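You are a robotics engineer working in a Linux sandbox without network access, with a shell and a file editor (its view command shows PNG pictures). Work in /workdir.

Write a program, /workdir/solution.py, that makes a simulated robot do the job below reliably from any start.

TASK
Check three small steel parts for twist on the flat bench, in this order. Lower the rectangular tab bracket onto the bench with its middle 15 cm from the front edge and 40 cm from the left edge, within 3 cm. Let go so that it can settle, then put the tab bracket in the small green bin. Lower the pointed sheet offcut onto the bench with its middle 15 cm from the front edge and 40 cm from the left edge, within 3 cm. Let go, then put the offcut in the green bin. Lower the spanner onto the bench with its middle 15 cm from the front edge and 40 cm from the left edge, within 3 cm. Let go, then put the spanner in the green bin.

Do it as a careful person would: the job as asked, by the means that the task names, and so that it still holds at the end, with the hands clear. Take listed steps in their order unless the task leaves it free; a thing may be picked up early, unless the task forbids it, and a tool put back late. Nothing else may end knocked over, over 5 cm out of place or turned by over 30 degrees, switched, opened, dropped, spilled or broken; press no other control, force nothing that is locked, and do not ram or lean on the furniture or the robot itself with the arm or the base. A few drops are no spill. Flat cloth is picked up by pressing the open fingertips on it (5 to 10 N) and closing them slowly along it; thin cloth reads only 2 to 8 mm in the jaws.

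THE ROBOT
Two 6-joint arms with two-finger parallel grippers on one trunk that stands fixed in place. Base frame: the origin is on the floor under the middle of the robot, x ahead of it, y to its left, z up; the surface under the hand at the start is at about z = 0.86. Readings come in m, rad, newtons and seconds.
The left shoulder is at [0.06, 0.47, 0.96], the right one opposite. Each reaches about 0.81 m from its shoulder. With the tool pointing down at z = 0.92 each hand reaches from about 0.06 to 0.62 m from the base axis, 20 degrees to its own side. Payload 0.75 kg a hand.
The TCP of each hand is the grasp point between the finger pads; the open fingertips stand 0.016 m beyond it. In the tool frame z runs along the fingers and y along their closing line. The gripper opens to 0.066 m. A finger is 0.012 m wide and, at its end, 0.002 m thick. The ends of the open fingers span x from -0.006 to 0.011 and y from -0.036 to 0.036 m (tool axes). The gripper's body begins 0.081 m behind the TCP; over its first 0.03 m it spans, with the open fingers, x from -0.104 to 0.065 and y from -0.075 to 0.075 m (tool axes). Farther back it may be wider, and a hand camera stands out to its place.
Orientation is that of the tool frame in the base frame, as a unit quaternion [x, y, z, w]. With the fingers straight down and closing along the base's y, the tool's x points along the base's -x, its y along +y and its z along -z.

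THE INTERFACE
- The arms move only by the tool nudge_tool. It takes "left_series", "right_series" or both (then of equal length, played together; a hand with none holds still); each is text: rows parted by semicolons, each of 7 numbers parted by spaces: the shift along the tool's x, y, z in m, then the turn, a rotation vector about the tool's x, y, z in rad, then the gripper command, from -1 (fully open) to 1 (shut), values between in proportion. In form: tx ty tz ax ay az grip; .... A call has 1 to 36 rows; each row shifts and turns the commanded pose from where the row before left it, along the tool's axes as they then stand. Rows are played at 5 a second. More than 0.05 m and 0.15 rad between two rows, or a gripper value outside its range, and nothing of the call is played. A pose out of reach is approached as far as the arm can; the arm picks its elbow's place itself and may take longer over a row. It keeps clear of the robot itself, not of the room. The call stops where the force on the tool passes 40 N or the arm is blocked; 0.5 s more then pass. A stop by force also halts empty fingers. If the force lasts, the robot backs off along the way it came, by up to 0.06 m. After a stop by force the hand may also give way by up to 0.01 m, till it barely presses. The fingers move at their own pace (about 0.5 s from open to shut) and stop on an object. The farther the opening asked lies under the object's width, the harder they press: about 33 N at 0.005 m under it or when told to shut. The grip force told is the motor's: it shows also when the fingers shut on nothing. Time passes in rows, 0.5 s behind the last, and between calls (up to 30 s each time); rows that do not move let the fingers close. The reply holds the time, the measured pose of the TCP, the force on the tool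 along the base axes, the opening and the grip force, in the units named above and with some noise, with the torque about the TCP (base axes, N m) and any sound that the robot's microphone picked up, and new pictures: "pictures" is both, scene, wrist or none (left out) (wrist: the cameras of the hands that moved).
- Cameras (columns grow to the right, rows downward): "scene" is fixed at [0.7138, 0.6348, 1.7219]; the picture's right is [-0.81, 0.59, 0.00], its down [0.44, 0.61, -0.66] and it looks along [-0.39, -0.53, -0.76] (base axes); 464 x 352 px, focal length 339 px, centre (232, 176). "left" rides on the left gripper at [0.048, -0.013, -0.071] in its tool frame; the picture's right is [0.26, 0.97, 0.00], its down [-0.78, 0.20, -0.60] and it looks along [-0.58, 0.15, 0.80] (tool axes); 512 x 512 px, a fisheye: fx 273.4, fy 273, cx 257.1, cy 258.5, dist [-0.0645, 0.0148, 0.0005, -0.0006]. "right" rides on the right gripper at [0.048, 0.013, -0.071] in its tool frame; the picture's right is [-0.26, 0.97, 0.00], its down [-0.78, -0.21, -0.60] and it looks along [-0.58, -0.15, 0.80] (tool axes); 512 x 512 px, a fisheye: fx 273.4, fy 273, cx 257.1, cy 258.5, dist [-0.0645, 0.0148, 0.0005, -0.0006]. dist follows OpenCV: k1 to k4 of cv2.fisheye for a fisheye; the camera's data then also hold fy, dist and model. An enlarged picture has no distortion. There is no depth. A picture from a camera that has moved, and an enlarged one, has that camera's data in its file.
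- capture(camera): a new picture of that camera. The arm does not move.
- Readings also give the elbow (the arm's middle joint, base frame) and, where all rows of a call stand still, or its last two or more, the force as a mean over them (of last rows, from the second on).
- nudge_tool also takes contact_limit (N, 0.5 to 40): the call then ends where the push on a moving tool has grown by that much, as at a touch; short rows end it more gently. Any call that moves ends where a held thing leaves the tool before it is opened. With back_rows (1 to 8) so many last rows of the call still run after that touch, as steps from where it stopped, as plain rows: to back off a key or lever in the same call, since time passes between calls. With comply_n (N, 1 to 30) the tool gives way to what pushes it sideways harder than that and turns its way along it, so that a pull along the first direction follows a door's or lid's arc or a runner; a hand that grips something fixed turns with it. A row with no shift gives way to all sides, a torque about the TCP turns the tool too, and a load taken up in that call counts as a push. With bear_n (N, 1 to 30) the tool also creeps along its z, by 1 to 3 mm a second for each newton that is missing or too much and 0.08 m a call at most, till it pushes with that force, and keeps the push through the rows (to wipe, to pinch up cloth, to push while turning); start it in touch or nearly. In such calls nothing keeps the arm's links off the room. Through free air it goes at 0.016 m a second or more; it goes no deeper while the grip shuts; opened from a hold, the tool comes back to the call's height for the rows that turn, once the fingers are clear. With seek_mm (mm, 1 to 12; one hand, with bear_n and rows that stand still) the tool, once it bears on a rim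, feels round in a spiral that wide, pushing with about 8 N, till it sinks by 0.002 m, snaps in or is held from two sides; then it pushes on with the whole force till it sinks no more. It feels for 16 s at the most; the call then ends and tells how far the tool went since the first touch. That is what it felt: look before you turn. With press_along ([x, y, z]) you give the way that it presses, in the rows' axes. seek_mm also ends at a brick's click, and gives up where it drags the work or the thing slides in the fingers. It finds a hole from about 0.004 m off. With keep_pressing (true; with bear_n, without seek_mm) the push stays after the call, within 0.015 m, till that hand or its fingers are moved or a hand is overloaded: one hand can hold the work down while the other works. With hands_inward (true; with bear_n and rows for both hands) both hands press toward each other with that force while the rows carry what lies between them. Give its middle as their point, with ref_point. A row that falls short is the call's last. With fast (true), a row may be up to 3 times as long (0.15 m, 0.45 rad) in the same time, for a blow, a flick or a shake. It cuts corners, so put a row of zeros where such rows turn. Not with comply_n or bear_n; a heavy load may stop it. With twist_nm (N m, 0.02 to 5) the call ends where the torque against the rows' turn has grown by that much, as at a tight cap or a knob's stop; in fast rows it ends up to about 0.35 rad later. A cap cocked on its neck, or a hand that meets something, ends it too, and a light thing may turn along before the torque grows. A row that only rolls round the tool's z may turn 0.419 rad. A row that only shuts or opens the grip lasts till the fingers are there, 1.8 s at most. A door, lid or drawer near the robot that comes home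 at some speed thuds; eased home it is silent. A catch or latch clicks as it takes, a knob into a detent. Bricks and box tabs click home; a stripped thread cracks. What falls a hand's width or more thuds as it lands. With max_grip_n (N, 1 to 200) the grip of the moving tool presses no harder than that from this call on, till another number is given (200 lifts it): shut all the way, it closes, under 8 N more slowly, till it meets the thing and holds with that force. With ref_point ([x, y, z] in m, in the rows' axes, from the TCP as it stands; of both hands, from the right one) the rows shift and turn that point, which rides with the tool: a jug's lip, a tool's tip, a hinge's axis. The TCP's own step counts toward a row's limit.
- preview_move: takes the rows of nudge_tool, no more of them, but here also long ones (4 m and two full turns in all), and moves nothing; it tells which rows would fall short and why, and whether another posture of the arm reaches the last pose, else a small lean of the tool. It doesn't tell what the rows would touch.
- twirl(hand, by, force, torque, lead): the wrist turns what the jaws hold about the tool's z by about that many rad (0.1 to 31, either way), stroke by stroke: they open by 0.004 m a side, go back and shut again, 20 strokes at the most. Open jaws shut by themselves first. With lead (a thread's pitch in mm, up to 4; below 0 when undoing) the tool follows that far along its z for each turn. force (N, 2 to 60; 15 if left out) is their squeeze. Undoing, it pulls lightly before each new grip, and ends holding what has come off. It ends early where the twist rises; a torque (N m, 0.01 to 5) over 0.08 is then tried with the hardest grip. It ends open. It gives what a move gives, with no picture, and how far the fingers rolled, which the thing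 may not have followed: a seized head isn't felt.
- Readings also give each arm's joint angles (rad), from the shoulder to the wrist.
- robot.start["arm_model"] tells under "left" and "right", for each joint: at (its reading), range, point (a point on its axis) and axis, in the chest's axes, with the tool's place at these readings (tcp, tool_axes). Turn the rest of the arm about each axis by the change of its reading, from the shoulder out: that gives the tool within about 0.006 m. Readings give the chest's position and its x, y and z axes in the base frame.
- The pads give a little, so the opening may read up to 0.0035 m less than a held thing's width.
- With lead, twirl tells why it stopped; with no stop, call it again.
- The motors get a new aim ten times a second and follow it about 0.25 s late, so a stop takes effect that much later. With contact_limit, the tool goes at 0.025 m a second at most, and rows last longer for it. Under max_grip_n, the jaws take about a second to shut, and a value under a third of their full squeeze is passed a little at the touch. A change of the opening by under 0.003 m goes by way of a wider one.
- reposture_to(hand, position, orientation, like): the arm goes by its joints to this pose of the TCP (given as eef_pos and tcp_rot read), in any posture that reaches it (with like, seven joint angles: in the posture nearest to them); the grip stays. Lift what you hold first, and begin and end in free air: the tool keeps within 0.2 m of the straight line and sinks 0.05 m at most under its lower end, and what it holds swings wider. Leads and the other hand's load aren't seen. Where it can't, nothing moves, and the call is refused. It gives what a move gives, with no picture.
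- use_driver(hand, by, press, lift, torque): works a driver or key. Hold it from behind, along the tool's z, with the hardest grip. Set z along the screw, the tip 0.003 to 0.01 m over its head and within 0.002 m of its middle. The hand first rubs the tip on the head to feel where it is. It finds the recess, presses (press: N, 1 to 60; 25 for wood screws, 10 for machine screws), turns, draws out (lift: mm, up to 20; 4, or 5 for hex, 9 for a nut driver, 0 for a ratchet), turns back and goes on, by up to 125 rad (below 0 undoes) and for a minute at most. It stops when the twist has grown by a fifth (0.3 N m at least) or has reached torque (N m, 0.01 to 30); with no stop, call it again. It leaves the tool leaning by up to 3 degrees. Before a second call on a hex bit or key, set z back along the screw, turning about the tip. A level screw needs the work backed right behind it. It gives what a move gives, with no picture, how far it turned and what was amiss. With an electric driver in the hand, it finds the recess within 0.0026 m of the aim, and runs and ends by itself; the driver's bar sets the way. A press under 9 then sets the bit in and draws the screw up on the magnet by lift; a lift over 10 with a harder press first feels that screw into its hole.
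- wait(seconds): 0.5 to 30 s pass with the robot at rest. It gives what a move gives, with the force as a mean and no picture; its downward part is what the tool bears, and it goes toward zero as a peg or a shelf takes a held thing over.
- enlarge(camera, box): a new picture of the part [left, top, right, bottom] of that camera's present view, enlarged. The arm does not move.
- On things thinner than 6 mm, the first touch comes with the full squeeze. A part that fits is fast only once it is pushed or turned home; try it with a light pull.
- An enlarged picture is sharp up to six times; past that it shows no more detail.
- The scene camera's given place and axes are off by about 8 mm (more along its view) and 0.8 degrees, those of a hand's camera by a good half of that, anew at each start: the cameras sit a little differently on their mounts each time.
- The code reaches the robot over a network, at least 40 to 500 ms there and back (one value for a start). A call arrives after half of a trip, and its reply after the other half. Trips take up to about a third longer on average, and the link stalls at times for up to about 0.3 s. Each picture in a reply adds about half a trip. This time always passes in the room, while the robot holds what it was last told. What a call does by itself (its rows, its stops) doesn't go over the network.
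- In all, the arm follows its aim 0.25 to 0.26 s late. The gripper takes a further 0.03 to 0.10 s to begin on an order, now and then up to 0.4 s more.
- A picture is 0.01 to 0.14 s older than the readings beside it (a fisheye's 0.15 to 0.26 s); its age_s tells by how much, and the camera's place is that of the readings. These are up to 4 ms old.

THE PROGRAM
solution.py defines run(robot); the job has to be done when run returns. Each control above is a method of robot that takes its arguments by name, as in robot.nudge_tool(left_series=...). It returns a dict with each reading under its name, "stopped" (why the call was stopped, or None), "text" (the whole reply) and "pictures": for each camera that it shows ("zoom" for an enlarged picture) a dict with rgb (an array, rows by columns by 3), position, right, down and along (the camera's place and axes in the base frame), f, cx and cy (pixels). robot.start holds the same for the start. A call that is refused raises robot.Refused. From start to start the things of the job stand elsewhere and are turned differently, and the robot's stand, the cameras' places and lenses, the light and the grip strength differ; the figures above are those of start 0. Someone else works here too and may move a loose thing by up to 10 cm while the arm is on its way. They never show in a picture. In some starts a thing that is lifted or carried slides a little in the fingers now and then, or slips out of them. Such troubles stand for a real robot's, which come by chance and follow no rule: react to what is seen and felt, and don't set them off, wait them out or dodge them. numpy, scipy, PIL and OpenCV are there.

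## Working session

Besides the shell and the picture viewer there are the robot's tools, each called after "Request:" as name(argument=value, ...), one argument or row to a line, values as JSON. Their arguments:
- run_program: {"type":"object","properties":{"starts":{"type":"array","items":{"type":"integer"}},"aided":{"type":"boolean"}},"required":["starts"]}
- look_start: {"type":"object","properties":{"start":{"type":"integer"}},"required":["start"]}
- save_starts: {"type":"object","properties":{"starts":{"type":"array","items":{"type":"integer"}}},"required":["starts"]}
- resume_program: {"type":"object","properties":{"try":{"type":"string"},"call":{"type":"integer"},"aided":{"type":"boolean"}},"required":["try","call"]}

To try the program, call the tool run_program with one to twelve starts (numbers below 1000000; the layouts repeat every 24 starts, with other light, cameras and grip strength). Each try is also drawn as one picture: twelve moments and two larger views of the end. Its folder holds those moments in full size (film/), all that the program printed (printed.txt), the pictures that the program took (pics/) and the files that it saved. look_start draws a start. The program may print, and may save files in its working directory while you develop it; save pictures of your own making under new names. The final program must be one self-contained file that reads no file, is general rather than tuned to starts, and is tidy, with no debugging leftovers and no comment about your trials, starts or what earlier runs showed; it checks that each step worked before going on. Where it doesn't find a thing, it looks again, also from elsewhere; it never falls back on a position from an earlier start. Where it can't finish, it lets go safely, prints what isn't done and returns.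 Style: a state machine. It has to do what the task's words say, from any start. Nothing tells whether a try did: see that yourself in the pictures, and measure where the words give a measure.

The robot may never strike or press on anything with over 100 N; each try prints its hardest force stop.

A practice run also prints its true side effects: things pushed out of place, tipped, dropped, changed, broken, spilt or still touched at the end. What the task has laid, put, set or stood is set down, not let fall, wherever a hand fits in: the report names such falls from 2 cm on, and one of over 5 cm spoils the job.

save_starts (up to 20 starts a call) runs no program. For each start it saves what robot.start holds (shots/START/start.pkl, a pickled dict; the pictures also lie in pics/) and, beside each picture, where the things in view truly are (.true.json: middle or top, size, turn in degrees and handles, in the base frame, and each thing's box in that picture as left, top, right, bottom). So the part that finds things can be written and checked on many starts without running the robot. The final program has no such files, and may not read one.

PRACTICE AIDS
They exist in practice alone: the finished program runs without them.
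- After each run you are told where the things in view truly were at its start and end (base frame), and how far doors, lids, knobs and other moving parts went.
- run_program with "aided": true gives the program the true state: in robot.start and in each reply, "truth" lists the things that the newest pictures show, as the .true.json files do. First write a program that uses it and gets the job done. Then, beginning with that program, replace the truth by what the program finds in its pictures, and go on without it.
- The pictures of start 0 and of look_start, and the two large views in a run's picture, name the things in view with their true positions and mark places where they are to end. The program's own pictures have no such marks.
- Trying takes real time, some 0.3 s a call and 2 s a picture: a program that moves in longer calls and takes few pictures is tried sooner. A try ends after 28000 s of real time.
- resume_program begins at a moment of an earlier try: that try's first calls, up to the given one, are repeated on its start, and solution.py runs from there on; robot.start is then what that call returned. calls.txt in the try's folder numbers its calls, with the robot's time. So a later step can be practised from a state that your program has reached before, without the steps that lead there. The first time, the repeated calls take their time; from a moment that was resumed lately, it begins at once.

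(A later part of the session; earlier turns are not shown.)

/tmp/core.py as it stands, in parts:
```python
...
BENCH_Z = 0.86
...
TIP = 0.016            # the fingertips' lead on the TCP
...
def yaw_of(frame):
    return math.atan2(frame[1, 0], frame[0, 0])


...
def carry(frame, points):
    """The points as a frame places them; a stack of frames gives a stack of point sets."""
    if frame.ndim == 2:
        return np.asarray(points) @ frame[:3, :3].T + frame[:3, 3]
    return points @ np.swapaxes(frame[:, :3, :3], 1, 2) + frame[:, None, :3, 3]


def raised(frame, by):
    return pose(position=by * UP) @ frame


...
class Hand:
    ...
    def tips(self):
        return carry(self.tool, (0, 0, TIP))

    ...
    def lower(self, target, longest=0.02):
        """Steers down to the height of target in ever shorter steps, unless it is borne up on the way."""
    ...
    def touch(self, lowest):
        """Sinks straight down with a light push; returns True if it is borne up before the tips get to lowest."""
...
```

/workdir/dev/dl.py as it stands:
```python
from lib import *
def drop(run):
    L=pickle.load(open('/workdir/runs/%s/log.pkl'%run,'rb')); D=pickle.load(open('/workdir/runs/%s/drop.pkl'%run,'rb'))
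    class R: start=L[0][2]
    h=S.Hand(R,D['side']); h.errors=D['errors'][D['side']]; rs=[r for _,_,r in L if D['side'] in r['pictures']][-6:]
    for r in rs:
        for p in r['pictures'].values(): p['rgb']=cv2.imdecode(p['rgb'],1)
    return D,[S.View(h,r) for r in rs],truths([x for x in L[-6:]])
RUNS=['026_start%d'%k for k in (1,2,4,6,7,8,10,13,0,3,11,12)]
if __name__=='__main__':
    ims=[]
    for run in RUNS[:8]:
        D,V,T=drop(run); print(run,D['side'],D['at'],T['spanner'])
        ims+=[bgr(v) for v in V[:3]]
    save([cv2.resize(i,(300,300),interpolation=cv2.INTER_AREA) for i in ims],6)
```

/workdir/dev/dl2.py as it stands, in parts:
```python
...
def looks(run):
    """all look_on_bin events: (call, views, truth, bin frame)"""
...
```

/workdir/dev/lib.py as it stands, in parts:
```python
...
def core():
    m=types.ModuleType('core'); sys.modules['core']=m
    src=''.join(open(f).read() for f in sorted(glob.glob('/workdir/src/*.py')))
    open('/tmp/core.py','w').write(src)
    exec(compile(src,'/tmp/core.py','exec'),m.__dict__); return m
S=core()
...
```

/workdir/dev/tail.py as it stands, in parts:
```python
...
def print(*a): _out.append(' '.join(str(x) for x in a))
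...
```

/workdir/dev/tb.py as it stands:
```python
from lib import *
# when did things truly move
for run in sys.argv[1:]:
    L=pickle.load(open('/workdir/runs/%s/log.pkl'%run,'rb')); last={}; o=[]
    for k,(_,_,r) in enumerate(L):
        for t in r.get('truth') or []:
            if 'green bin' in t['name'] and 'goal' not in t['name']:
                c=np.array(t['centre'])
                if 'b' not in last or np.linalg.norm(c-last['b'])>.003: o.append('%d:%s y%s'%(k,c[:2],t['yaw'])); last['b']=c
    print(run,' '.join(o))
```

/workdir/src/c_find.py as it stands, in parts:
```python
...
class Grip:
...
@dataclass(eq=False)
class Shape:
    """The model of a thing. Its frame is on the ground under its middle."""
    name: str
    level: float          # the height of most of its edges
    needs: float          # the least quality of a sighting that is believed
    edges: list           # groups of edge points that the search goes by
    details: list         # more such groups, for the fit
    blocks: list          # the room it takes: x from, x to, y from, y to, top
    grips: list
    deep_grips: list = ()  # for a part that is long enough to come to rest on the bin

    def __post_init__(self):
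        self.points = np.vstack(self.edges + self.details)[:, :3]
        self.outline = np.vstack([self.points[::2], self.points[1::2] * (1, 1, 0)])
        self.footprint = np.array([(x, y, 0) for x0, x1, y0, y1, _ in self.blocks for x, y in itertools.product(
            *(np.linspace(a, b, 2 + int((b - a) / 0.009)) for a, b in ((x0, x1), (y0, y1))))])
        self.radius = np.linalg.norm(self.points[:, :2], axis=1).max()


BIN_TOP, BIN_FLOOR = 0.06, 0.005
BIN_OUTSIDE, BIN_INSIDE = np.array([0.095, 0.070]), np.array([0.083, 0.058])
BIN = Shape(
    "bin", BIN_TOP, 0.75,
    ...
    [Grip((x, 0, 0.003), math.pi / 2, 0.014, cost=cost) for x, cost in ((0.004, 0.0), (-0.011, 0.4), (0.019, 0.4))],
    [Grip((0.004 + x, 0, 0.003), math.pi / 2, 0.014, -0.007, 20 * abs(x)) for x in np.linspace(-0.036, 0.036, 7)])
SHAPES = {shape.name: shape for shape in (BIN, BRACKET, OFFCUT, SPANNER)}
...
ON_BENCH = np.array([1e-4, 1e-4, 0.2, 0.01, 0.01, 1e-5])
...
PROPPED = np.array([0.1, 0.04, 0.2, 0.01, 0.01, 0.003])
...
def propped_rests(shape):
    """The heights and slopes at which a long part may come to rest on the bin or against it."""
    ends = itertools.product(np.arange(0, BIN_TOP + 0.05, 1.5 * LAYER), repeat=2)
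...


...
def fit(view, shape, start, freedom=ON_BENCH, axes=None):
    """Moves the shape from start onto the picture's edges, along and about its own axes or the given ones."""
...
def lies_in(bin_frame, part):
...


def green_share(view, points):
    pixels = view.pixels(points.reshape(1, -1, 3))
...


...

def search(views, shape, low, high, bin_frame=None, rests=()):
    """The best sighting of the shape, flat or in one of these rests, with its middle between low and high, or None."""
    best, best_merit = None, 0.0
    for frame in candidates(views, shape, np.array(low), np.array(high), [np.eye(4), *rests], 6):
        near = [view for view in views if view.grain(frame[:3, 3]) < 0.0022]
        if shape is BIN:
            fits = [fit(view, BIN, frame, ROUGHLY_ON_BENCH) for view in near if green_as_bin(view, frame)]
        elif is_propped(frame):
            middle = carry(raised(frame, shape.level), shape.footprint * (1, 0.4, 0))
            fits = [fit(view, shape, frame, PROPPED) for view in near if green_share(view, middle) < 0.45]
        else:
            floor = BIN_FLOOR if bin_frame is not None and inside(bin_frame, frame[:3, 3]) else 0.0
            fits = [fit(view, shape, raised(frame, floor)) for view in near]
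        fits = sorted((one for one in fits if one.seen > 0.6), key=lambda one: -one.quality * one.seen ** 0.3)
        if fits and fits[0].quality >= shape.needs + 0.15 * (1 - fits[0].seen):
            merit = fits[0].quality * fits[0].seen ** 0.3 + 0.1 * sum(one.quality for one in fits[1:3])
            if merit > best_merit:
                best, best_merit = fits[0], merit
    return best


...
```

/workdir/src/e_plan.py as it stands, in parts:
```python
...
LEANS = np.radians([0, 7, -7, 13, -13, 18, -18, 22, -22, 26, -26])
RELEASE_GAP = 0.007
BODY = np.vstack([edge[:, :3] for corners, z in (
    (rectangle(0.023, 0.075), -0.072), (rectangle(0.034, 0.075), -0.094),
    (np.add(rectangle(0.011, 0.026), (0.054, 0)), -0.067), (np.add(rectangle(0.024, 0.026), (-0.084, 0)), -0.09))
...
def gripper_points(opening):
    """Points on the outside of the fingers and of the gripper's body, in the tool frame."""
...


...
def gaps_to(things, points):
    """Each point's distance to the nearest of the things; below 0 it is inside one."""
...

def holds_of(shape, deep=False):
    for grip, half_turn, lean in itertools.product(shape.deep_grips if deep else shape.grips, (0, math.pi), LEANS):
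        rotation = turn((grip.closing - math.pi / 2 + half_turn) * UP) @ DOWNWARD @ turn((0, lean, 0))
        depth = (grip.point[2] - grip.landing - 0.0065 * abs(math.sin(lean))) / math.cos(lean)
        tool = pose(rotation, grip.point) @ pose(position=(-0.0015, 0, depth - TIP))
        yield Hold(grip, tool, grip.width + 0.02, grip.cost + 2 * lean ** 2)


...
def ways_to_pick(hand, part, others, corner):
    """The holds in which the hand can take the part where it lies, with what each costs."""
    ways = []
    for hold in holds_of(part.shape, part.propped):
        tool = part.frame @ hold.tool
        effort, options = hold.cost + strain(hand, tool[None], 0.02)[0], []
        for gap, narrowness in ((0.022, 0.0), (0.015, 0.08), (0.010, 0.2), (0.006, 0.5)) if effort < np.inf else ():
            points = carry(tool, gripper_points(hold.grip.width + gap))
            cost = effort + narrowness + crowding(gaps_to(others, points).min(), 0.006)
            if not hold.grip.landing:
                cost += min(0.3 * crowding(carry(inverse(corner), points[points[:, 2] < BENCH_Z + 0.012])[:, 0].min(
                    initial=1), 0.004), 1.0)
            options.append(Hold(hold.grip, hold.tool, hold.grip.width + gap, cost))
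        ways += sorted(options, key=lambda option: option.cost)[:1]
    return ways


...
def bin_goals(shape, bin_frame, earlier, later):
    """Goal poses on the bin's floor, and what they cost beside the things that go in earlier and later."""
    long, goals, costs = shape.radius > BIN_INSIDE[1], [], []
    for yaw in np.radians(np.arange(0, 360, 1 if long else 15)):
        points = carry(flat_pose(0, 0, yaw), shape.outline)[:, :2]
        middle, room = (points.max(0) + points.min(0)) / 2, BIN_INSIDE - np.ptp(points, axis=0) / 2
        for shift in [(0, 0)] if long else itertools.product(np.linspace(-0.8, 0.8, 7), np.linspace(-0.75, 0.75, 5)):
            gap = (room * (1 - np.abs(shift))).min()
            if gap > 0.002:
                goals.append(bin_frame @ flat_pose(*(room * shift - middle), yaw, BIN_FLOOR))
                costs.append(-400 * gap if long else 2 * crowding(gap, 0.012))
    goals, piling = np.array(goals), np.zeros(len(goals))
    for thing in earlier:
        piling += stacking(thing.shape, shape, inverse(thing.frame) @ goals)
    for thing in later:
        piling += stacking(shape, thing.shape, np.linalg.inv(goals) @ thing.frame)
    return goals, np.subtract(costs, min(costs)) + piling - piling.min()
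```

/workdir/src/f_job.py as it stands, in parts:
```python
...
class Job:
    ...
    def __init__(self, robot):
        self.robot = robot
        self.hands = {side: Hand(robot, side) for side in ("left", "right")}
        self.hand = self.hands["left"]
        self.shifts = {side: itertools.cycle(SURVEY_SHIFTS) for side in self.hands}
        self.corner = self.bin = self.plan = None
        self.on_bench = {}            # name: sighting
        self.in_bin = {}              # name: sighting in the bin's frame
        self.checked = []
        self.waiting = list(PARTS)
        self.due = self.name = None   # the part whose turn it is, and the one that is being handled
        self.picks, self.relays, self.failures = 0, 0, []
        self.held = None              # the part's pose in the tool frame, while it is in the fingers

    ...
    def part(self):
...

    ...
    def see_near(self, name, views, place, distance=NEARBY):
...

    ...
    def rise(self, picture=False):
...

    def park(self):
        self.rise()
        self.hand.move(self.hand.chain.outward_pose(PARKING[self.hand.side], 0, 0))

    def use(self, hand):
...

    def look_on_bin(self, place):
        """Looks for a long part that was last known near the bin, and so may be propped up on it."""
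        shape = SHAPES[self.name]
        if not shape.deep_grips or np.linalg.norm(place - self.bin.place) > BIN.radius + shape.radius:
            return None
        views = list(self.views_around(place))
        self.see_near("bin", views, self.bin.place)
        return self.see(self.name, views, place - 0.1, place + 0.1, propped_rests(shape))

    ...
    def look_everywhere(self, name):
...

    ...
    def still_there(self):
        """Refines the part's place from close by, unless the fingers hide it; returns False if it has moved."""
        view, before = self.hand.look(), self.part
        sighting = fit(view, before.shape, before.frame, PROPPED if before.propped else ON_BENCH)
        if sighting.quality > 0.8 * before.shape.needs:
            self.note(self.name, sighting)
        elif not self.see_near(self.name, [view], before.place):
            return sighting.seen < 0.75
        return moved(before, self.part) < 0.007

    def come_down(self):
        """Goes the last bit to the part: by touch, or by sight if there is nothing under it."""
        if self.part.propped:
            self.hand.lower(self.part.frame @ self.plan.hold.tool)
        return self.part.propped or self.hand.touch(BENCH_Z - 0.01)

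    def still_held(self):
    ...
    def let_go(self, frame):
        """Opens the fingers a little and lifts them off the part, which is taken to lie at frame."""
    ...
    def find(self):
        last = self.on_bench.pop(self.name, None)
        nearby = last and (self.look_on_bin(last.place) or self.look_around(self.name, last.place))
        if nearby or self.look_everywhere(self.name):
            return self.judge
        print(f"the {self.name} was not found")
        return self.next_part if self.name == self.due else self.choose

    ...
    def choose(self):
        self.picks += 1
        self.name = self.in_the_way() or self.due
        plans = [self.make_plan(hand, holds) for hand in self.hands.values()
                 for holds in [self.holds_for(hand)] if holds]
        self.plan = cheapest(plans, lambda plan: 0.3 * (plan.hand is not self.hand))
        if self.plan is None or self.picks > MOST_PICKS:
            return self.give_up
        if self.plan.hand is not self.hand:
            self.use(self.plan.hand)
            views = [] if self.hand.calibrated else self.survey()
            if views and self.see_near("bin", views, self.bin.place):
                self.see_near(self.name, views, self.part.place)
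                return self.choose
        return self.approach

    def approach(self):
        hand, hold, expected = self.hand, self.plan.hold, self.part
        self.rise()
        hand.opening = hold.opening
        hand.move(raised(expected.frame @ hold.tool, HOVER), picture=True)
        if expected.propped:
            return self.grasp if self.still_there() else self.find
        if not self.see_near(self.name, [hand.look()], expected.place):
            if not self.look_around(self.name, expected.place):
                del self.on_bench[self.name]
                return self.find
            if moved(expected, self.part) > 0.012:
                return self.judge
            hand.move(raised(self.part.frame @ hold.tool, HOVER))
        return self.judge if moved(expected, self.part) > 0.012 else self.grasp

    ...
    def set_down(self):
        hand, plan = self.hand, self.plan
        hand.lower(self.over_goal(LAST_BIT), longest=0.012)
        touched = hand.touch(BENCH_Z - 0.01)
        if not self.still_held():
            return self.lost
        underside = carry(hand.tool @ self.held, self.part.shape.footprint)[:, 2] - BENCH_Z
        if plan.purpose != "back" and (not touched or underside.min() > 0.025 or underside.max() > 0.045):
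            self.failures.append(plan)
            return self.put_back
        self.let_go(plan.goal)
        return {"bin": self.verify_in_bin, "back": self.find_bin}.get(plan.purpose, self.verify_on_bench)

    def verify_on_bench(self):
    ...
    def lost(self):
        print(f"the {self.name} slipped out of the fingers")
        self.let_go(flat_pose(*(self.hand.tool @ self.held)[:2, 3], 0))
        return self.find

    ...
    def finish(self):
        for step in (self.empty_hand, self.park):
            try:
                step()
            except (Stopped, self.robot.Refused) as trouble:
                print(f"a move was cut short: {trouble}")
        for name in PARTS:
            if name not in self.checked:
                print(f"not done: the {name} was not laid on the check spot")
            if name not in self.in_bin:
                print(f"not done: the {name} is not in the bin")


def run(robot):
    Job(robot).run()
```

```bash
cd /workdir && cat > dev/sub.py <<'EOF'
def sub(p,*pairs):
    s=open(p).read()
    for a,b in pairs:
        assert s.count(a)==1,(p,a,s.count(a)); s=s.replace(a,b)
    open(p,'w').write(s)
EOF
PYTHONPATH=dev python - <<'EOF'
from sub import sub
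import glob
def where(t): return [f for f in glob.glob('src/*.py') if t in open(f).read()][0]
sub(where('class Shape:'),
 ('''    deep_grips: list = ()  # for a part that is long enough to come to rest on the bin
''','''    spare_grips: tuple = ()   # for when something is in the way of the others
'''),
 ('''        self.radius = np.linalg.norm(self.points[:, :2], axis=1).max()
''','''        self.radius = np.linalg.norm(self.points[:, :2], axis=1).max()

    @property
    def long(self):
        return self.radius > BIN_INSIDE[1]
'''),
 ('''    [Grip((0.004 + x, 0, 0.003), math.pi / 2, 0.014, -0.007, 20 * abs(x)) for x in np.linspace(-0.036, 0.036, 7)])''',
  '''    tuple(Grip((x, 0, 0.003), math.pi / 2, 0.014, cost=25 * abs(x)) for x in (-0.055, -0.04, -0.025, 0.034, 0.048)))'''))
sub('src/c_find.py',
 ('''            middle = carry(raised(frame, shape.level), shape.footprint * (1, 0.4, 0))
            fits = [fit(view, shape, frame, PROPPED) for view in near if green_share(view, middle) < 0.45]
''','''            fits = [fit_propped(view, shape, frame) for view in near]
'''),
 ('''def search(''','''def fit_propped(view, shape, start):
    """A fit that is free to rise and to slope; one that ends on the bin's green rim counts for nothing."""
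    sighting = fit(view, shape, start, PROPPED)
    middle = carry(raised(sighting.frame, shape.level), shape.footprint * (1, 0.4, 0))
    return sighting if green_share(view, middle) < 0.6 else replace(sighting, quality=0.0)


def search('''),
 ('''    best, best_merit = None, 0.0
''','''    best, best_merit, needs = None, 0.0, shape.needs - 0.1 * bool(rests)
'''),
 ('fits[0].quality >= shape.needs + 0.15','fits[0].quality >= needs + 0.15'))
sub('src/e_plan.py',
 ('''def holds_of(shape, deep=False):
    for grip, half_turn, lean in itertools.product(shape.deep_grips if deep else shape.grips, (0, math.pi), LEANS):''',
  '''def holds_of(shape, spare_grips=(), deeper=0.0):
    for grip, half_turn, lean in itertools.product([*shape.grips, *spare_grips], (0, math.pi), LEANS):'''),
 ('(grip.point[2] - grip.landing - 0.0065','(grip.point[2] - grip.landing + deeper - 0.0065'),
 ('''    ways = []
    for hold in holds_of(part.shape, part.propped):''','''    ways, shape = [], part.shape
    hemmed_in = gaps_to(others, carry(part.frame, shape.footprint)).min() < 0.04
    for hold in holds_of(shape, shape.spare_grips if hemmed_in else (), DEEP_GRIP * part.propped):'''),
 ('''points = carry(tool, gripper_points(hold.grip.width + gap))''','''points = carry(tool, np.vstack([gripper_points(hold.grip.width + gap), gripper_points(hold.grip.width)]))'''),
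 ('RELEASE_GAP = 0.007\n','RELEASE_GAP = 0.007\nDEEP_GRIP = 0.007      # how far the fingertips reach under a part that is propped up\n'),
 ('''    long, goals, costs = shape.radius > BIN_INSIDE[1], [], []''','''    long, goals, costs = shape.long, [], []'''))
sub('src/f_job.py',
 ('''    def look_on_bin(self, place):''','''    def look_on_bin(self, place, distance=0.1):'''),
 ('if not shape.deep_grips or np','if not shape.long or np'),
 ('place - 0.1, place + 0.1, propped_rests(shape))','place - distance, place + distance, propped_rests(shape))'),
 ('''        sighting = fit(view, before.shape, before.frame, PROPPED if before.propped else ON_BENCH)
''','''        sighting = (fit_propped if before.propped else fit)(view, before.shape, before.frame)
'''),
 ('''        """Goes the last bit to the part: by touch, or by sight if there is nothing under it."""
        if self.part.propped:
            self.hand.lower(self.part.frame @ self.plan.hold.tool)
        return self.part.propped or self.hand.touch(BENCH_Z - 0.01)
''','''        """Feels down to the bench, or no farther than the hold asks if the part is propped up."""
        if not self.part.propped:
            return self.hand.touch(BENCH_Z - 0.01)
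        lowest = carry(self.part.frame @ self.plan.hold.tool, (0, 0, TIP))[2] + 0.002
        return self.hand.tips[2] < lowest or self.hand.touch(lowest) or self.hand.tips[2] < lowest
'''),
 ('''        if nearby or self.look_everywhere(self.name):''','''        if nearby or self.look_everywhere(self.name) or self.look_on_bin(self.bin.place, 0.18):'''),
 ('''            return self.grasp if self.still_there() else self.find
''','''            return self.grasp if self.still_there() else self.try_again
'''),
 ('''        self.rise()
        return self.choose
''','''        self.rise()
        return self.find if self.part.propped else self.choose
'''),
 ('''            if views and self.see_near("bin", views, self.bin.place):''','''            if self.part.propped:
                return self.find
            if views and self.see_near("bin", views, self.bin.place):'''))
EOF
awk 'length>120' src/*.py; cd dev; cat > p4.py <<'EOF'
from dl2 import *
import dl
import multiprocessing as mp
cv2.setNumThreads(1)
f=lambda s: s and '%s y%.0f p%.0f q%.2f s%.2f'%(s.frame[:3,3].round(3),np.degrees(S.yaw_of(s.frame)),np.degrees(s.frame[2,0]),s.quality,s.seen)
def one(run):
    o=''; sh=S.SPANNER
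    for n,d in enumerate(looks(run)):
        t=d['T']['spanner']; p=d['place']
        s=S.search(d['V'],sh,p-.1,p+.1,d['bin'],S.propped_rests(sh))
        e=s and 1e3*(S.carry(s.frame,(0,0,.004))-t['centre'])
        o+='%s:%d z%.3f y%s t%s | %s err %s in %s\n'%(run,n,t['centre'][2],t['yaw'],t.get('tilt'),f(s),s and e.round(),s and S.lies_in(d['bin'],s))
    return o
if __name__=='__main__':
    with mp.Pool(2) as p:
        for o in p.imap(one,sorted(os.path.basename(d) for d in glob.glob('../runs/027_*'))): print(o,end='',flush=True)
EOF
OMP_NUM_THREADS=1 python p4.py
```

```text
027_start0:0 z0.864 y28.0 t1 | [0.406 0.022 0.86 ] y28 p0 q0.84 s1.00 err [-0. -1.  0.] in False
027_start0:1 z0.924 y-173.0 t1 | [ 0.443 -0.098  0.92 ] y-173 p-0 q0.98 s1.00 err [-0. -0. -0.] in False
027_start1:0 z0.864 y-137.0 t1 | [0.431 0.104 0.86 ] y-139 p-0 q0.71 s0.83 err [2. 1. 0.] in False
027_start1:1 z0.913 y-83.0 t31 | [0.445 0.004 0.912] y-84 p-31 q0.76 s0.83 err [3. 1. 3.] in False
027_start10:0 z0.899 y78.0 t21 | [ 0.353 -0.092  0.898] y79 p20 q0.92 s0.67 err [ 4. -2.  2.] in False
027_start11:0 z0.864 y-9.0 t1 | [0.341 0.087 0.86 ] y-10 p0 q0.74 s1.00 err [-5. -1. -0.] in False
027_start11:1 z0.864 y-9.0 t1 | [0.342 0.087 0.86 ] y-10 p-0 q0.73 s1.00 err [-4. -1.  0.] in False
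027_start11:2 z0.864 y-11.0 t1 | [0.342 0.102 0.86 ] y-11 p0 q0.71 s1.00 err [-6. -0. -0.] in False
027_start12:0 z0.864 y146.0 t179 | [0.432 0.092 0.86 ] y146 p-0 q0.57 s1.00 err [ 1.  0. -0.] in False
027_start12:1 z0.864 y163.0 t1 | [0.442 0.046 0.86 ] y162 p-0 q0.69 s1.00 err [ 2.  1. -0.] in False
027_start13:0 z0.900 y-27.0 t21 | [ 0.394 -0.041  0.896] y-28 p-21 q0.72 s1.00 err [-6. -1.  0.] in False
027_start13:1 z0.900 y-28.0 t21 | [ 0.397 -0.04   0.896] y-29 p-20 q0.83 s1.00 err [-3.  0. -1.] in False
027_start2:0 z0.899 y-61.0 t25 | [0.43  0.103 0.897] y-62 p25 q0.83 s1.00 err [3. 0. 2.] in False
027_start2:1 z0.907 y-67.0 t27 | [0.437 0.01  0.903] y-66 p-27 q0.55 s1.00 err [ 4. -4. -1.] in False
027_start3:0 z0.864 y-74.0 t1 | [0.473 0.089 0.86 ] y-75 p-0 q0.85 s1.00 err [ 7. -1. -0.] in False
027_start3:1 z0.923 y-65.0 t2 | [0.458 0.01  0.918] y-65 p1 q0.83 s1.00 err [ 8.  0. -1.] in False
027_start4:0 z0.864 y59.0 t1 | [0.343 0.066 0.86 ] y59 p-0 q0.84 s1.00 err [-0.  0.  0.] in False
027_start4:1 z0.870 y40.0 t3 | [ 0.386 -0.098  0.865] y39 p-0 q0.59 s1.00 err [-1. -0. -1.] in True
027_start6:0 z0.901 y-113.0 t157 | [0.367 0.057 0.897] y-111 p-23 q0.67 s1.00 err [ 4. -2. -0.] in False
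027_start6:1 z0.900 y-106.0 t158 | [0.376 0.051 0.891] y-104 p-23 q0.56 s1.00 err [ 6. -2. -5.] in False
027_start7:0 z0.923 y159.0 t0 | [ 0.412 -0.019  0.92 ] y159 p0 q0.95 s0.67 err [ 2. -1.  1.] in False
027_start7:1 z0.864 y135.0 t1 | [0.402 0.074 0.86 ] y135 p0 q0.82 s1.00 err [ 2. -2. -0.] in False
027_start8:0 z0.872 y129.0 t4 | [ 0.418 -0.029  0.865] y129 p0 q0.68 s0.67 err [ 2. -0. -3.] in True
```

```bash
cd /workdir && grep -c "fallen" src/f_job.py; PYTHONPATH=dev python - <<'EOF'
from sub import sub
sub('src/f_job.py',
 ('''        self.checked = []
''','''        self.checked = []
        self.fallen = set()           # the parts that have slipped out and have not been set down since
'''),
 ('''        self.let_go(plan.goal)
''','''        self.let_go(plan.goal)
        self.fallen.discard(self.name)
'''),
 ('''        print(f"the {self.name} slipped out of the fingers")
''','''        print(f"the {self.name} slipped out of the fingers")
        self.fallen.add(self.name)
'''),
 ('''                print(f"not done: the {name} is not in the bin")
''','''                print(f"not done: the {name} is not in the bin")
            elif name in self.fallen:
                print(f"not done: the {name} fell into the bin instead of being set down")
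'''))
EOF
dev/build.sh dev dev/drop.py; awk 'length>120' src/*.py; wc -l solution.py
```

```text
0
1559 solution.py
```

Request:
run_program(
  starts=[1,2,6,7,10,11,12,14,15,16,18,21],
  aided=true,
)

```text
start 1: the program ran to its end; ended at 791 s after 271 calls; force stops 0; side effects: none; picture: runs/028_start1/film.png
truly, at the start (base frame, m): steel tab bracket middle [0.337, 0.334, 0.871], turned -90.0 degrees; steel work bench middle [0.65, -0.6, 0.43], turned -90.0 degrees; small green bin middle [0.417, -0.07, 0.89], turned -86.0 degrees; steel offcut middle [0.348, 0.11, 0.866], turned -90.0 degrees; spanner middle [0.303, 0.484, 0.864], turned -90.0 degrees; steel cross member middle [0.698, 0.51, 0.879], turned -2.0 degrees
truly, at the end (base frame, m): steel tab bracket middle [0.425, -0.093, 0.876], turned -176.0 degrees; steel work bench middle [0.65, -0.6, 0.43], turned -90.0 degrees; small green bin middle [0.416, -0.074, 0.89], turned -86.0 degrees; steel offcut middle [0.43, -0.073, 0.873], turned -85.0 degrees; spanner middle [0.415, -0.073, 0.873], turned -55.0 degrees
truly, parts that move: part sensor plunger slides from 0 (shut) to 6 (open) mm: -0 at the start, -0 to -0 on the way, -0 at the end
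the spanner slipped out of the fingers; the spanner slipped out of the fingers {'grasp': 10, 'try_again': 5, 'lost': 2, 'find': 6, 'look_around': 2, 'look_on_bin': 6}

start 2: the program ran to its end; ended at 674 s after 308 calls; force stops 1, the hardest at 40 N; side effects: none; picture: runs/028_start2/film.png
truly, at the start (base frame, m): steel tab bracket middle [0.401, 0.362, 0.871], turned -90.0 degrees; steel work bench middle [0.65, -0.55, 0.43], turned -90.0 degrees; small green bin middle [0.422, -0.044, 0.89], turned 100.0 degrees; steel offcut middle [0.371, 0.151, 0.866], turned -90.0 degrees; spanner middle [0.508, 0.511, 0.864], turned -90.0 degrees
truly, at the end (base frame, m): steel tab bracket middle [0.434, -0.078, 0.876], turned 176.0 degrees; steel work bench middle [0.65, -0.55, 0.43], turned -90.0 degrees; small green bin middle [0.421, -0.044, 0.89], turned 100.0 degrees; steel offcut middle [0.44, -0.037, 0.872], turned -81.0 degrees; spanner middle [0.42, -0.043, 0.873], turned -49.0 degrees
truly, parts that move: part sensor plunger slides from 0 (shut) to 6 (open) mm: -0 at the start, -0 to -0 on the way, -0 at the end
a move was cut short: stopped in row 1 (left hand): the forc; the spanner slipped out of the fingers; the spanner slipped out of the fingers {'grasp': 13, 'try_again': 2, 'lost': 2, 'recover': 1, 'find': 4, 'look_around': 4, 'look_on_bin': 4}

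start 6: the program ran to its end; ended at 578 s after 252 calls; force stops 0; side effects: none; picture: runs/028_start6/film.png
truly, at the start (base frame, m): steel tab bracket middle [0.279, 0.402, 0.871], turned -90.0 degrees; steel work bench middle [0.6, -0.55, 0.43], turned -90.0 degrees; small green bin middle [0.364, 0.009, 0.89], turned -67.0 degrees; steel offcut middle [0.274, 0.256, 0.866], turned -90.0 degrees; spanner middle [0.391, 0.407, 0.864], turned -90.0 degrees; steel cross member middle [0.672, 0.56, 0.879], turned -2.0 degrees
truly, at the end (base frame, m): steel tab bracket middle [0.383, 0.048, 0.876], turned -63.0 degrees; steel work bench middle [0.6, -0.55, 0.43], turned -90.0 degrees; small green bin middle [0.364, 0.012, 0.89], turned -66.0 degrees; steel offcut middle [0.306, 0.037, 0.871], turned 92.0 degrees; spanner middle [0.363, 0.011, 0.87], turned 83.0 degrees
truly, parts that move: part sensor plunger slides from 0 (shut) to 6 (open) mm: -0 at the start, -0 to -0 on the way, -0 at the end
the spanner slipped out of the fingers; the spanner slipped out of the fingers {'grasp': 10, 'try_again': 2, 'lost': 2, 'find': 3, 'look_on_bin': 3}

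start 7: the program ran to its end; ended at 678 s after 269 calls; force stops 0; side effects: none; picture: runs/028_start7/film.png
truly, at the start (base frame, m): steel tab bracket middle [0.46, 0.327, 0.871], turned -90.0 degrees; steel work bench middle [0.65, -0.6, 0.43], turned -90.0 degrees; small green bin middle [0.396, -0.085, 0.89], turned 91.0 degrees; steel offcut middle [0.422, 0.068, 0.866], turned -90.0 degrees; spanner middle [0.442, 0.495, 0.864], turned -90.0 degrees; part sensor plunger middle [0.628, -0.55, 0.905], slid to -0.0 (shut 0.0, open 0.006)
truly, at the end (base frame, m): steel tab bracket middle [0.416, -0.073, 0.876], turned 91.0 degrees; steel work bench middle [0.65, -0.6, 0.43], turned -90.0 degrees; small green bin middle [0.395, -0.085, 0.89], turned 92.0 degrees; steel offcut middle [0.407, -0.088, 0.873], turned -9.0 degrees; spanner middle [0.397, -0.086, 0.873], turned 123.0 degrees; part sensor plunger middle [0.628, -0.55, 0.905], slid to -0.0 (shut 0.0, open 0.006)
truly, parts that move: part sensor plunger slides from 0 (shut) to 6 (open) mm: -0 at the start, -0 to -0 on the way, -0 at the end
the spanner slipped out of the fingers; the spanner slipped out of the fingers {'grasp': 9, 'lost': 2, 'plan_anew': 1, 'find': 3, 'look_around': 3, 'look_on_bin': 3}

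start 10: the program ran to its end; ended at 747 s after 264 calls; force stops 2, the hardest at 40 N; side effects: spanner was dropped, not set down; spanner was let fall 8 cm into its place; picture: runs/028_start10/film.png
truly, at the start (base frame, m): steel tab bracket middle [0.295, 0.26, 0.871], turned -90.0 degrees; steel work bench middle [0.6, -0.6, 0.43], turned -90.0 degrees; small green bin middle [0.345, -0.114, 0.89], turned 117.0 degrees; steel offcut middle [0.374, 0.071, 0.866], turned -90.0 degrees; spanner middle [0.302, 0.5, 0.864], turned -90.0 degrees; steel cross member middle [0.656, 0.51, 0.879], turned -2.0 degrees
truly, at the end (base frame, m): steel tab bracket middle [0.341, -0.081, 0.876], turned -153.0 degrees; steel work bench middle [0.6, -0.6, 0.43], turned -90.0 degrees; small green bin middle [0.351, -0.113, 0.89], turned 117.0 degrees; steel offcut middle [0.367, -0.158, 0.871], turned -125.0 degrees; spanner middle [0.352, -0.112, 0.87], turned -93.0 degrees; steel cross member middle [0.656, 0.51, 0.879], turned -2.0 degrees
truly, parts that move: part sensor plunger slides from 0 (shut) to 6 (open) mm: -0 at the start, -0 to -0 on the way, -0 at the end; red jig clamp arm turns from -3 (shut) to 91 (open) degrees: 88 at the start, 88 to 88 on the way, 88 at the end
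a move was cut short: stopped in row 1 (left hand): the forc; a move was cut short: stopped in row 1 (left hand): the forc; the spanner slipped out of the fingers; the spanner slipped out of the fingers {'grasp': 11, 'try_again': 2, 'lost': 2, 'recover': 2, 'find': 6, 'look_around': 3, 'look_on_bin': 6}

start 11: the program ran to its end; ended at 746 s after 293 calls; force stops 0; side effects: none; picture: runs/028_start11/film.png
truly, at the start (base frame, m): steel tab bracket middle [0.257, 0.341, 0.871], turned -90.0 degrees; steel work bench middle [0.6, -0.6, 0.43], turned -90.0 degrees; small green bin middle [0.305, -0.032, 0.89], turned 96.0 degrees; steel offcut middle [0.297, 0.203, 0.866], turned -90.0 degrees; spanner middle [0.322, 0.348, 0.864], turned -90.0 degrees
truly, at the end (base frame, m): steel tab bracket middle [0.334, 0.002, 0.876], turned -86.0 degrees; steel work bench middle [0.6, -0.6, 0.43], turned -90.0 degrees; small green bin middle [0.304, -0.032, 0.89], turned 95.0 degrees; steel offcut middle [0.267, 0.001, 0.871], turned 94.0 degrees; spanner middle [0.303, -0.033, 0.872], turned 64.0 degrees; steel cross member middle [0.644, 0.51, 0.879], turned -2.0 degrees
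truly, parts that move: part sensor plunger slides from 0 (shut) to 6 (open) mm: -0 at the start, -0 to -0 on the way, -0 at the end; red jig clamp arm turns from -3 (shut) to 91 (open) degrees: 88 at the start, 88 to 88 on the way, 88 at the end
the spanner slipped out of the fingers; the spanner slipped out of the fingers {'grasp': 11, 'try_again': 2, 'lost': 2, 'find': 4, 'look_around': 2, 'look_on_bin': 4}

start 12: the program ran to its end; ended at 608 s after 253 calls; force stops 0; side effects: none; picture: runs/028_start12/film.png
truly, at the start (base frame, m): steel tab bracket middle [0.321, 0.292, 0.871], turned -90.0 degrees; steel work bench middle [0.65, -0.6, 0.43], turned -90.0 degrees; small green bin middle [0.41, -0.04, 0.89], turned -32.0 degrees; steel offcut middle [0.343, 0.174, 0.866], turned -90.0 degrees; spanner middle [0.395, 0.532, 0.864], turned -90.0 degrees
truly, at the end (base frame, m): steel tab bracket middle [0.38, -0.066, 0.876], turned 148.0 degrees; steel work bench middle [0.65, -0.6, 0.43], turned -90.0 degrees; small green bin middle [0.408, -0.043, 0.89], turned -32.0 degrees; steel offcut middle [0.447, -0.07, 0.871], turned -93.0 degrees; spanner middle [0.408, -0.045, 0.87], turned 117.0 degrees
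truly, parts that move: part sensor plunger slides from 0 (shut) to 6 (open) mm: -0 at the start, -0 to -0 on the way, -0 at the end
the spanner slipped out of the fingers; the spanner slipped out of the fingers {'grasp': 9, 'lost': 2, 'find': 2, 'look_around': 3, 'look_on_bin': 2}

start 14: the program ran to its end; ended at 359 s after 164 calls; force stops 0; side effects: spanner was dropped, not set down; spanner was let fall 8 cm into its place; picture: runs/028_start14/film.png
truly, at the start (base frame, m): steel tab bracket middle [0.305, 0.238, 0.871], turned -90.0 degrees; steel work bench middle [0.65, -0.55, 0.43], turned -90.0 degrees; small green bin middle [0.395, 0.002, 0.89], turned 62.0 degrees; steel offcut middle [0.362, 0.265, 0.866], turned -90.0 degrees; spanner middle [0.532, 0.411, 0.864], turned -90.0 degrees
truly, at the end (base frame, m): steel tab bracket middle [0.379, 0.003, 0.876], turned -119.0 degrees; steel work bench middle [0.65, -0.55, 0.43], turned -90.0 degrees; small green bin middle [0.395, 0.002, 0.89], turned 62.0 degrees; steel offcut middle [0.424, -0.012, 0.871], turned -118.0 degrees; spanner middle [0.395, 0.004, 0.873], turned -87.0 degrees
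truly, parts that move: part sensor plunger slides from 0 (shut) to 6 (open) mm: -0 at the start, -0 to -0 on the way, -0 at the end
the spanner slipped out of the fingers; not done: the spanner fell into the bin instead of being set {'grasp': 6, 'lost': 1, 'find': 1, 'look_on_bin': 1}

start 15: the program ran to its end; ended at 680 s after 234 calls; force stops 0; side effects: none; picture: runs/028_start15/film.png
truly, at the start (base frame, m): steel tab bracket middle [0.267, 0.417, 0.871], turned -90.0 degrees; steel work bench middle [0.6, -0.6, 0.43], turned -90.0 degrees; small green bin middle [0.321, -0.017, 0.89], turned 86.0 degrees; steel offcut middle [0.296, 0.276, 0.866], turned -90.0 degrees; spanner middle [0.429, 0.51, 0.864], turned -90.0 degrees
truly, at the end (base frame, m): steel tab bracket middle [0.357, -0.002, 0.876], turned -94.0 degrees; steel work bench middle [0.6, -0.6, 0.43], turned -90.0 degrees; small green bin middle [0.321, -0.016, 0.89], turned 86.0 degrees; steel offcut middle [0.29, 0.025, 0.871], turned 83.0 degrees; spanner middle [0.323, -0.015, 0.87], turned -124.0 degrees; part sensor plunger middle [0.578, -0.55, 0.905], slid to -0.0 (shut 0.0, open 0.006)
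truly, parts that move: part sensor plunger slides from 0 (shut) to 6 (open) mm: -0 at the start, -0 to -0 on the way, -0 at the end; red jig clamp arm turns from -3 (shut) to 91 (open) degrees: 88 at the start, 88 to 88 on the way, 88 at the end
the spanner slipped out of the fingers; the spanner slipped out of the fingers {'grasp': 8, 'lost': 2, 'find': 3, 'look_around': 1, 'look_on_bin': 3}

start 16: the program ran to its end; ended at 358 s after 169 calls; force stops 0; side effects: spanner was dropped, not set down; spanner was let fall 8 cm into its place; picture: runs/028_start16/film.png
truly, at the start (base frame, m): steel tab bracket middle [0.356, 0.394, 0.871], turned -90.0 degrees; steel work bench middle [0.65, -0.55, 0.43], turned -90.0 degrees; small green bin middle [0.418, -0.042, 0.89], turned 144.0 degrees; steel offcut middle [0.443, 0.143, 0.866], turned -90.0 degrees; spanner middle [0.507, 0.51, 0.864], turned -90.0 degrees
truly, at the end (base frame, m): steel tab bracket middle [0.421, -0.04, 0.876], turned 175.0 degrees; steel work bench middle [0.65, -0.55, 0.43], turned -90.0 degrees; small green bin middle [0.418, -0.042, 0.89], turned 144.0 degrees; steel offcut middle [0.437, -0.013, 0.873], turned -36.0 degrees; spanner middle [0.42, -0.037, 0.876], turned -65.0 degrees
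the spanner slipped out of the fingers; not done: the spanner fell into the bin instead of being set {'grasp': 6, 'lost': 1, 'find': 1, 'look_around': 1, 'look_on_bin': 1}

start 18: the program ran to its end; ended at 662 s after 238 calls; force stops 0; side effects: none; picture: runs/028_start18/film.png
truly, at the start (base frame, m): steel tab bracket middle [0.312, 0.322, 0.871], turned -90.0 degrees; steel work bench middle [0.6, -0.6, 0.43], turned -90.0 degrees; small green bin middle [0.318, -0.138, 0.89], turned 114.0 degrees; steel offcut middle [0.397, 0.105, 0.866], turned -90.0 degrees; spanner middle [0.482, 0.38, 0.864], turned -90.0 degrees
truly, at the end (base frame, m): steel tab bracket middle [0.297, -0.109, 0.876], turned 24.0 degrees; steel work bench middle [0.6, -0.6, 0.43], turned -90.0 degrees; small green bin middle [0.317, -0.136, 0.89], turned 113.0 degrees; steel offcut middle [0.328, -0.144, 0.871], turned -5.0 degrees; spanner middle [0.315, -0.136, 0.872], turned -35.0 degrees
truly, parts that move: part sensor plunger slides from 0 (shut) to 6 (open) mm: -0 at the start, -0 to -0 on the way, -0 at the end; red jig clamp arm turns from -3 (shut) to 91 (open) degrees: 88 at the start, 88 to 88 on the way, 88 at the end
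the spanner slipped out of the fingers; the spanner slipped out of the fingers {'grasp': 9, 'try_again': 1, 'lost': 2, 'find': 3, 'look_around': 3, 'look_on_bin': 3}

start 21: the program ran to its end; ended at 719 s after 259 calls; force stops 0; side effects: green bin was pushed out of place; picture: runs/028_start21/film.png
truly, at the start (base frame, m): steel tab bracket middle [0.383, 0.362, 0.871], turned -90.0 degrees; steel work bench middle [0.6, -0.6, 0.43], turned -90.0 degrees; small green bin middle [0.35, -0.035, 0.89], turned -109.0 degrees; steel offcut middle [0.303, 0.196, 0.866], turned -90.0 degrees; spanner middle [0.337, 0.526, 0.864], turned -90.0 degrees
truly, at the end (base frame, m): steel tab bracket middle [0.291, 0.003, 0.876], turned 136.0 degrees; steel work bench middle [0.6, -0.6, 0.43], turned -90.0 degrees; small green bin middle [0.322, 0.056, 0.89], turned -134.0 degrees; steel offcut middle [0.317, -0.007, 0.873], turned -159.0 degrees; spanner middle [0.322, 0.054, 0.873], turned 77.0 degrees; steel cross member middle [0.646, 0.51, 0.879], turned -2.0 degrees
truly, parts that move: part sensor plunger slides from 0 (shut) to 6 (open) mm: -0 at the start, -0 to -0 on the way, -0 at the end
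the spanner slipped out of the fingers; the spanner slipped out of the fingers {'grasp': 9, 'lost': 2, 'put_back': 1, 'find': 4, 'look_around': 6, 'look_on_bin': 3}
```

```bash
cd /workdir/dev && python tb.py 028_start21; awk '/DROP/{f=1} f' ../runs/028_start21/trace.txt | grep -v "^\[.*\] \(lost\|carry\)\|slipped"| cut -c1-140 | head -62; for k in 2 10; do echo "== $k"; grep -B9 -A1 "cut short" ../runs/028_start$k/trace.txt | cut -c1-150; done
```

```text
028_start21 0:[ 0.35  -0.035] y-109.0 182:[ 0.349 -0.039] y-109.0 183:[ 0.348 -0.034] y-110.0 184:[ 0.348 -0.034] y-110.0 185:[ 0.349 -0.036] y-110.0 186:[ 0.335 -0.046] y-119.0 187:[ 0.336 -0.044] y-119.0 202:[ 0.333 -0.053] y-119.0 203:[ 0.333 -0.049] y-119.0 206:[ 0.258 -0.061] y-178.0 207:[ 0.268 -0.097] y-152.0 208:[ 0.353 -0.131] y-84.0 209:[ 0.271 -0.002] y139.0 210:[0.319 0.057] y-136.0 211:[0.321 0.054] y-136.0 212:[0.321 0.054] y-136.0 213:[0.319 0.053] y-136.0 237:[0.322 0.054] y-136.0 238:[0.321 0.056] y-134.0
    DROP 169 d 0.087
[170] find spanner l
[170] look_on_bin spanner l
    search bin 3 [ 0.3446 -0.0404  0.8608] -109 q0.87 s0.75 p-0 r0
    search spanner 3 [0.3633 0.0466 0.919 ] 161 q1.00 s0.67 p1 r2
[173] choose spanner l
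    plan left bin cost 1.89 grip (0.004, 0, 0.003) lean 7 open 0.036 goal [ 0.346 -0.042] 102 cpu 1.5
[173] approach spanner l
    fit spanner q0.78 s1.00 [ 3.6 -3.1 -1.   0.4 -0.2 -0.2]
[174] grasp spanner l
    fit spanner q0.75 s1.00 [ 0.7 -0.1  0.1 -0.8 -0.   1.4]
    lower None 3 calls [ 0.1  0.3  0.  -1.5  0.4 -0.8] F [0.7, -3.0, 6.3]
    fit spanner q0.86 s1.00 [-1.8  0.8  0.1  0.  -0.1  0.5]
    touch False 1 calls [ -0.1   0.   -0.1   0.2  -0.2 -11.9] tip 51.7 F [0.2, -2.2, 6.2]
    fit spanner q0.89 s1.00 [-0.1  0.  -0.1  0.1 -0.2  0.1]
[182] lift spanner l
    in hand q0.90 s0.83 0.0122 33.2 [-0.  -0.7 -0.2 -1.9 -0.9 -3. ] h 88
    DROP 187 d 0.075
[188] find spanner l
[188] look_on_bin spanner l
    search bin 3 [ 0.3314 -0.0452  0.8609] 61 q0.93 s0.75 p-0 r0
    search spanner 3 [0.3603 0.0299 0.9195] 152 q0.82 s1.00 p-3 r-6
[191] choose spanner l
    plan left bin cost 4.88 grip (0.004, 0, 0.003) lean 7 open 0.036 goal [ 0.333 -0.047] 92 cpu 2.2
[191] approach spanner l
    fit spanner q0.74 s1.00 [ 0.7  0.7 -0.6  0.8 -0.9 -1.2]
[192] grasp spanner l
    fit spanner q0.82 s1.00 [-1.6  2.   0.1 -0.7 -0.4  2.1]
    lower None 5 calls [ 0.1 -0.1 -0.1 -0.   0.9 -0. ] F [-2.8, 5.5, 3.4]
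    fit spanner q0.91 s1.00 [-2.   1.1 -0.  -0.  -0.1  0.2]
    touch False 1 calls [  0.2   0.2  -0.2   0.1  -0.3 -12.5] tip 52.5 F [-8.1, 13.6, -1.4]
    fit spanner q0.92 s1.00 [-1.6  0.9 -0.1 -0.2 -0.4  0.6]
[202] lift spanner l
    in hand q0.75 s0.83 0.0119 33.3 [-0.1 -2.1 -1.  -0.7 -0.6 -3.1] h 82
    in hand q0.86 s0.83 0.0122 33.7 [-0.1 -0.9 -1.1 -0.6 -0.1 -3.3] h 97
[206] aim_at_bin spanner l
    fit bin q0.16 s0.75 [-0.  -0.  -0.1  0.2  0.5  0.3]
    search bin 1 None
[206] look_around spanner l
    search bin 1 None
    search bin 2 None
    search bin 3 None
[209] put_back spanner l
[209] lift spanner l
    in hand q0.84 s0.83 0.0122 33.0 [-0.  -1.  -0.9 -0.4  1.1 -3.2] h 114
    in hand q0.56 s1.00 0.0122 33.4 [-0.1 -0.5 -0.8 -0.2 -0.6 -3.8] h 82
[210] set_down spanner l
    lower None 5 calls [-0.6 -0.5  0.2  1.   0.8 42. ] F [-12.0, 17.2, 16.8]
    touch True 2 calls [ 0.8  0.6 -0.  -0.1 -0.5  0.1] tip 53.1 F [-5.1, 9.2, 6.6]
    in hand q0.76 s0.83 0.0122 33.2 [-0.  -2.  -0.2 -0.8 -0.5 -3.5] h 53
[221] find_bin spanner l
[221] look_around spanner l
    search bin 1 None
    search bin 2 [0.3146 0.0504 0.8606] -136 q0.99 s0.75 p-0 r-0
[223] find spanner l
[223] look_on_bin spanner l
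    search bin 3 [0.3152 0.0511 0.8613] 44 q0.88 s0.75 p-0 r0
    search spanner 3 [0.3734 0.1194 0.9189] 134 q0.90 s0.83 p-0 r-6
[226] choose spanner l
    plan left bin cost 1.81 grip (0.019, 0, 0.003) lean 13 open 0.036 goal [0.316 0.049] 75 cpu 1.2
[226] approach spanner l
    fit spanner q0.82 s1.00 [ 1.3 -1.9  0.3 -1.   1.   0.2]
== 2
    plan left check cost 0.00 grip (-0.037, -0.0105, 0.007) lean 0 open 0.024 goal [0.448 0.256] -90 cpu 0.1
[69] approach offcut l
    search offcut 1 [0.3751 0.1512 0.86  ] -90 q1.00 s1.00 p0 r0
[70] grasp offcut l
    fit offcut q1.00 s1.00 [-0.  -0.  -0.   0.2 -0.2  0. ]
    lower None 4 calls [ 0.1  0.1 -0.1 -0.5  0.3 -1.9] F [0.8, -2.1, 6.3]
    fit offcut q0.95 s0.67 [-0.  -0.  -0.1 -0.3 -0.2  0. ]
    touch True 3 calls [-0.1 -0.2 -0.1  0.7 -0.  -6.9] tip 3.9 F [2.0, -2.7, 9.5]
    fit offcut q1.00 s0.67 [-0.  -0.  -0.1  0.6 -0.4  0. ]
a move was cut short: stopped in row 1 (left hand): the force on the tool passed its limit at 40 N (the readings are from after the stop); the command
[81] recover offcut l
== 10
    plan left check cost 0.05 grip (0.004, 0, 0.003) lean 0 open 0.036 goal [0.396 0.209] -90 cpu 0.2
[123] approach spanner l
    search spanner 1 [0.3035 0.4989 0.86  ] -90 q0.94 s1.00 p-0 r-0
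[124] grasp spanner l
    fit spanner q0.95 s1.00 [ 0.   0.  -0.1  0.   0.2 -0. ]
    lower None 3 calls [-0.1  0.3 -0.  -1.5 -0.6  0. ] F [0.6, 0.7, 6.8]
    fit spanner q0.85 s1.00 [-0.   0.  -0.1  0.6 -0.1  0. ]
    touch True 5 calls [  0.2  -0.2  -0.1   0.1   0.1 -10.5] tip 0.1 F [-1.0, -1.0, 13.5]
    fit spanner q0.84 s1.00 [-0.   0.  -0.1  0.4  0.2  0. ]
a move was cut short: stopped in row 1 (left hand): the force on the tool passed its limit at 40 N (the readings are from after the stop); the command
[136] recover spanner l
--
    plan left check cost 0.05 grip (0.004, 0, 0.003) lean 0 open 0.036 goal [0.396 0.209] -90 cpu 0.1
[139] approach spanner l
    search spanner 1 [0.3024 0.4992 0.86  ] -90 q0.95 s1.00 p-0 r-0
[140] grasp spanner l
    fit spanner q0.94 s1.00 [ 0.   0.  -0.   0.5  0.1  0. ]
    lower None 3 calls [-0.   0.2 -0.1 -0.5  0.1 -0.2] F [0.8, 0.3, 8.8]
    fit spanner q0.84 s1.00 [-0.   0.  -0.1 -0.1 -0.2  0. ]
    touch True 5 calls [ 0.  -0.3  0.   1.   0.5 -9.4] tip 0.1 F [-0.1, -1.9, 10.6]
    fit spanner q0.88 s1.00 [-0.   0.  -0.1  0.3 -0.3  0. ]
a move was cut short: stopped in row 1 (left hand): the force on the tool passed its limit at 40 N (the readings are from after the stop); the command
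[152] recover spanner l
```

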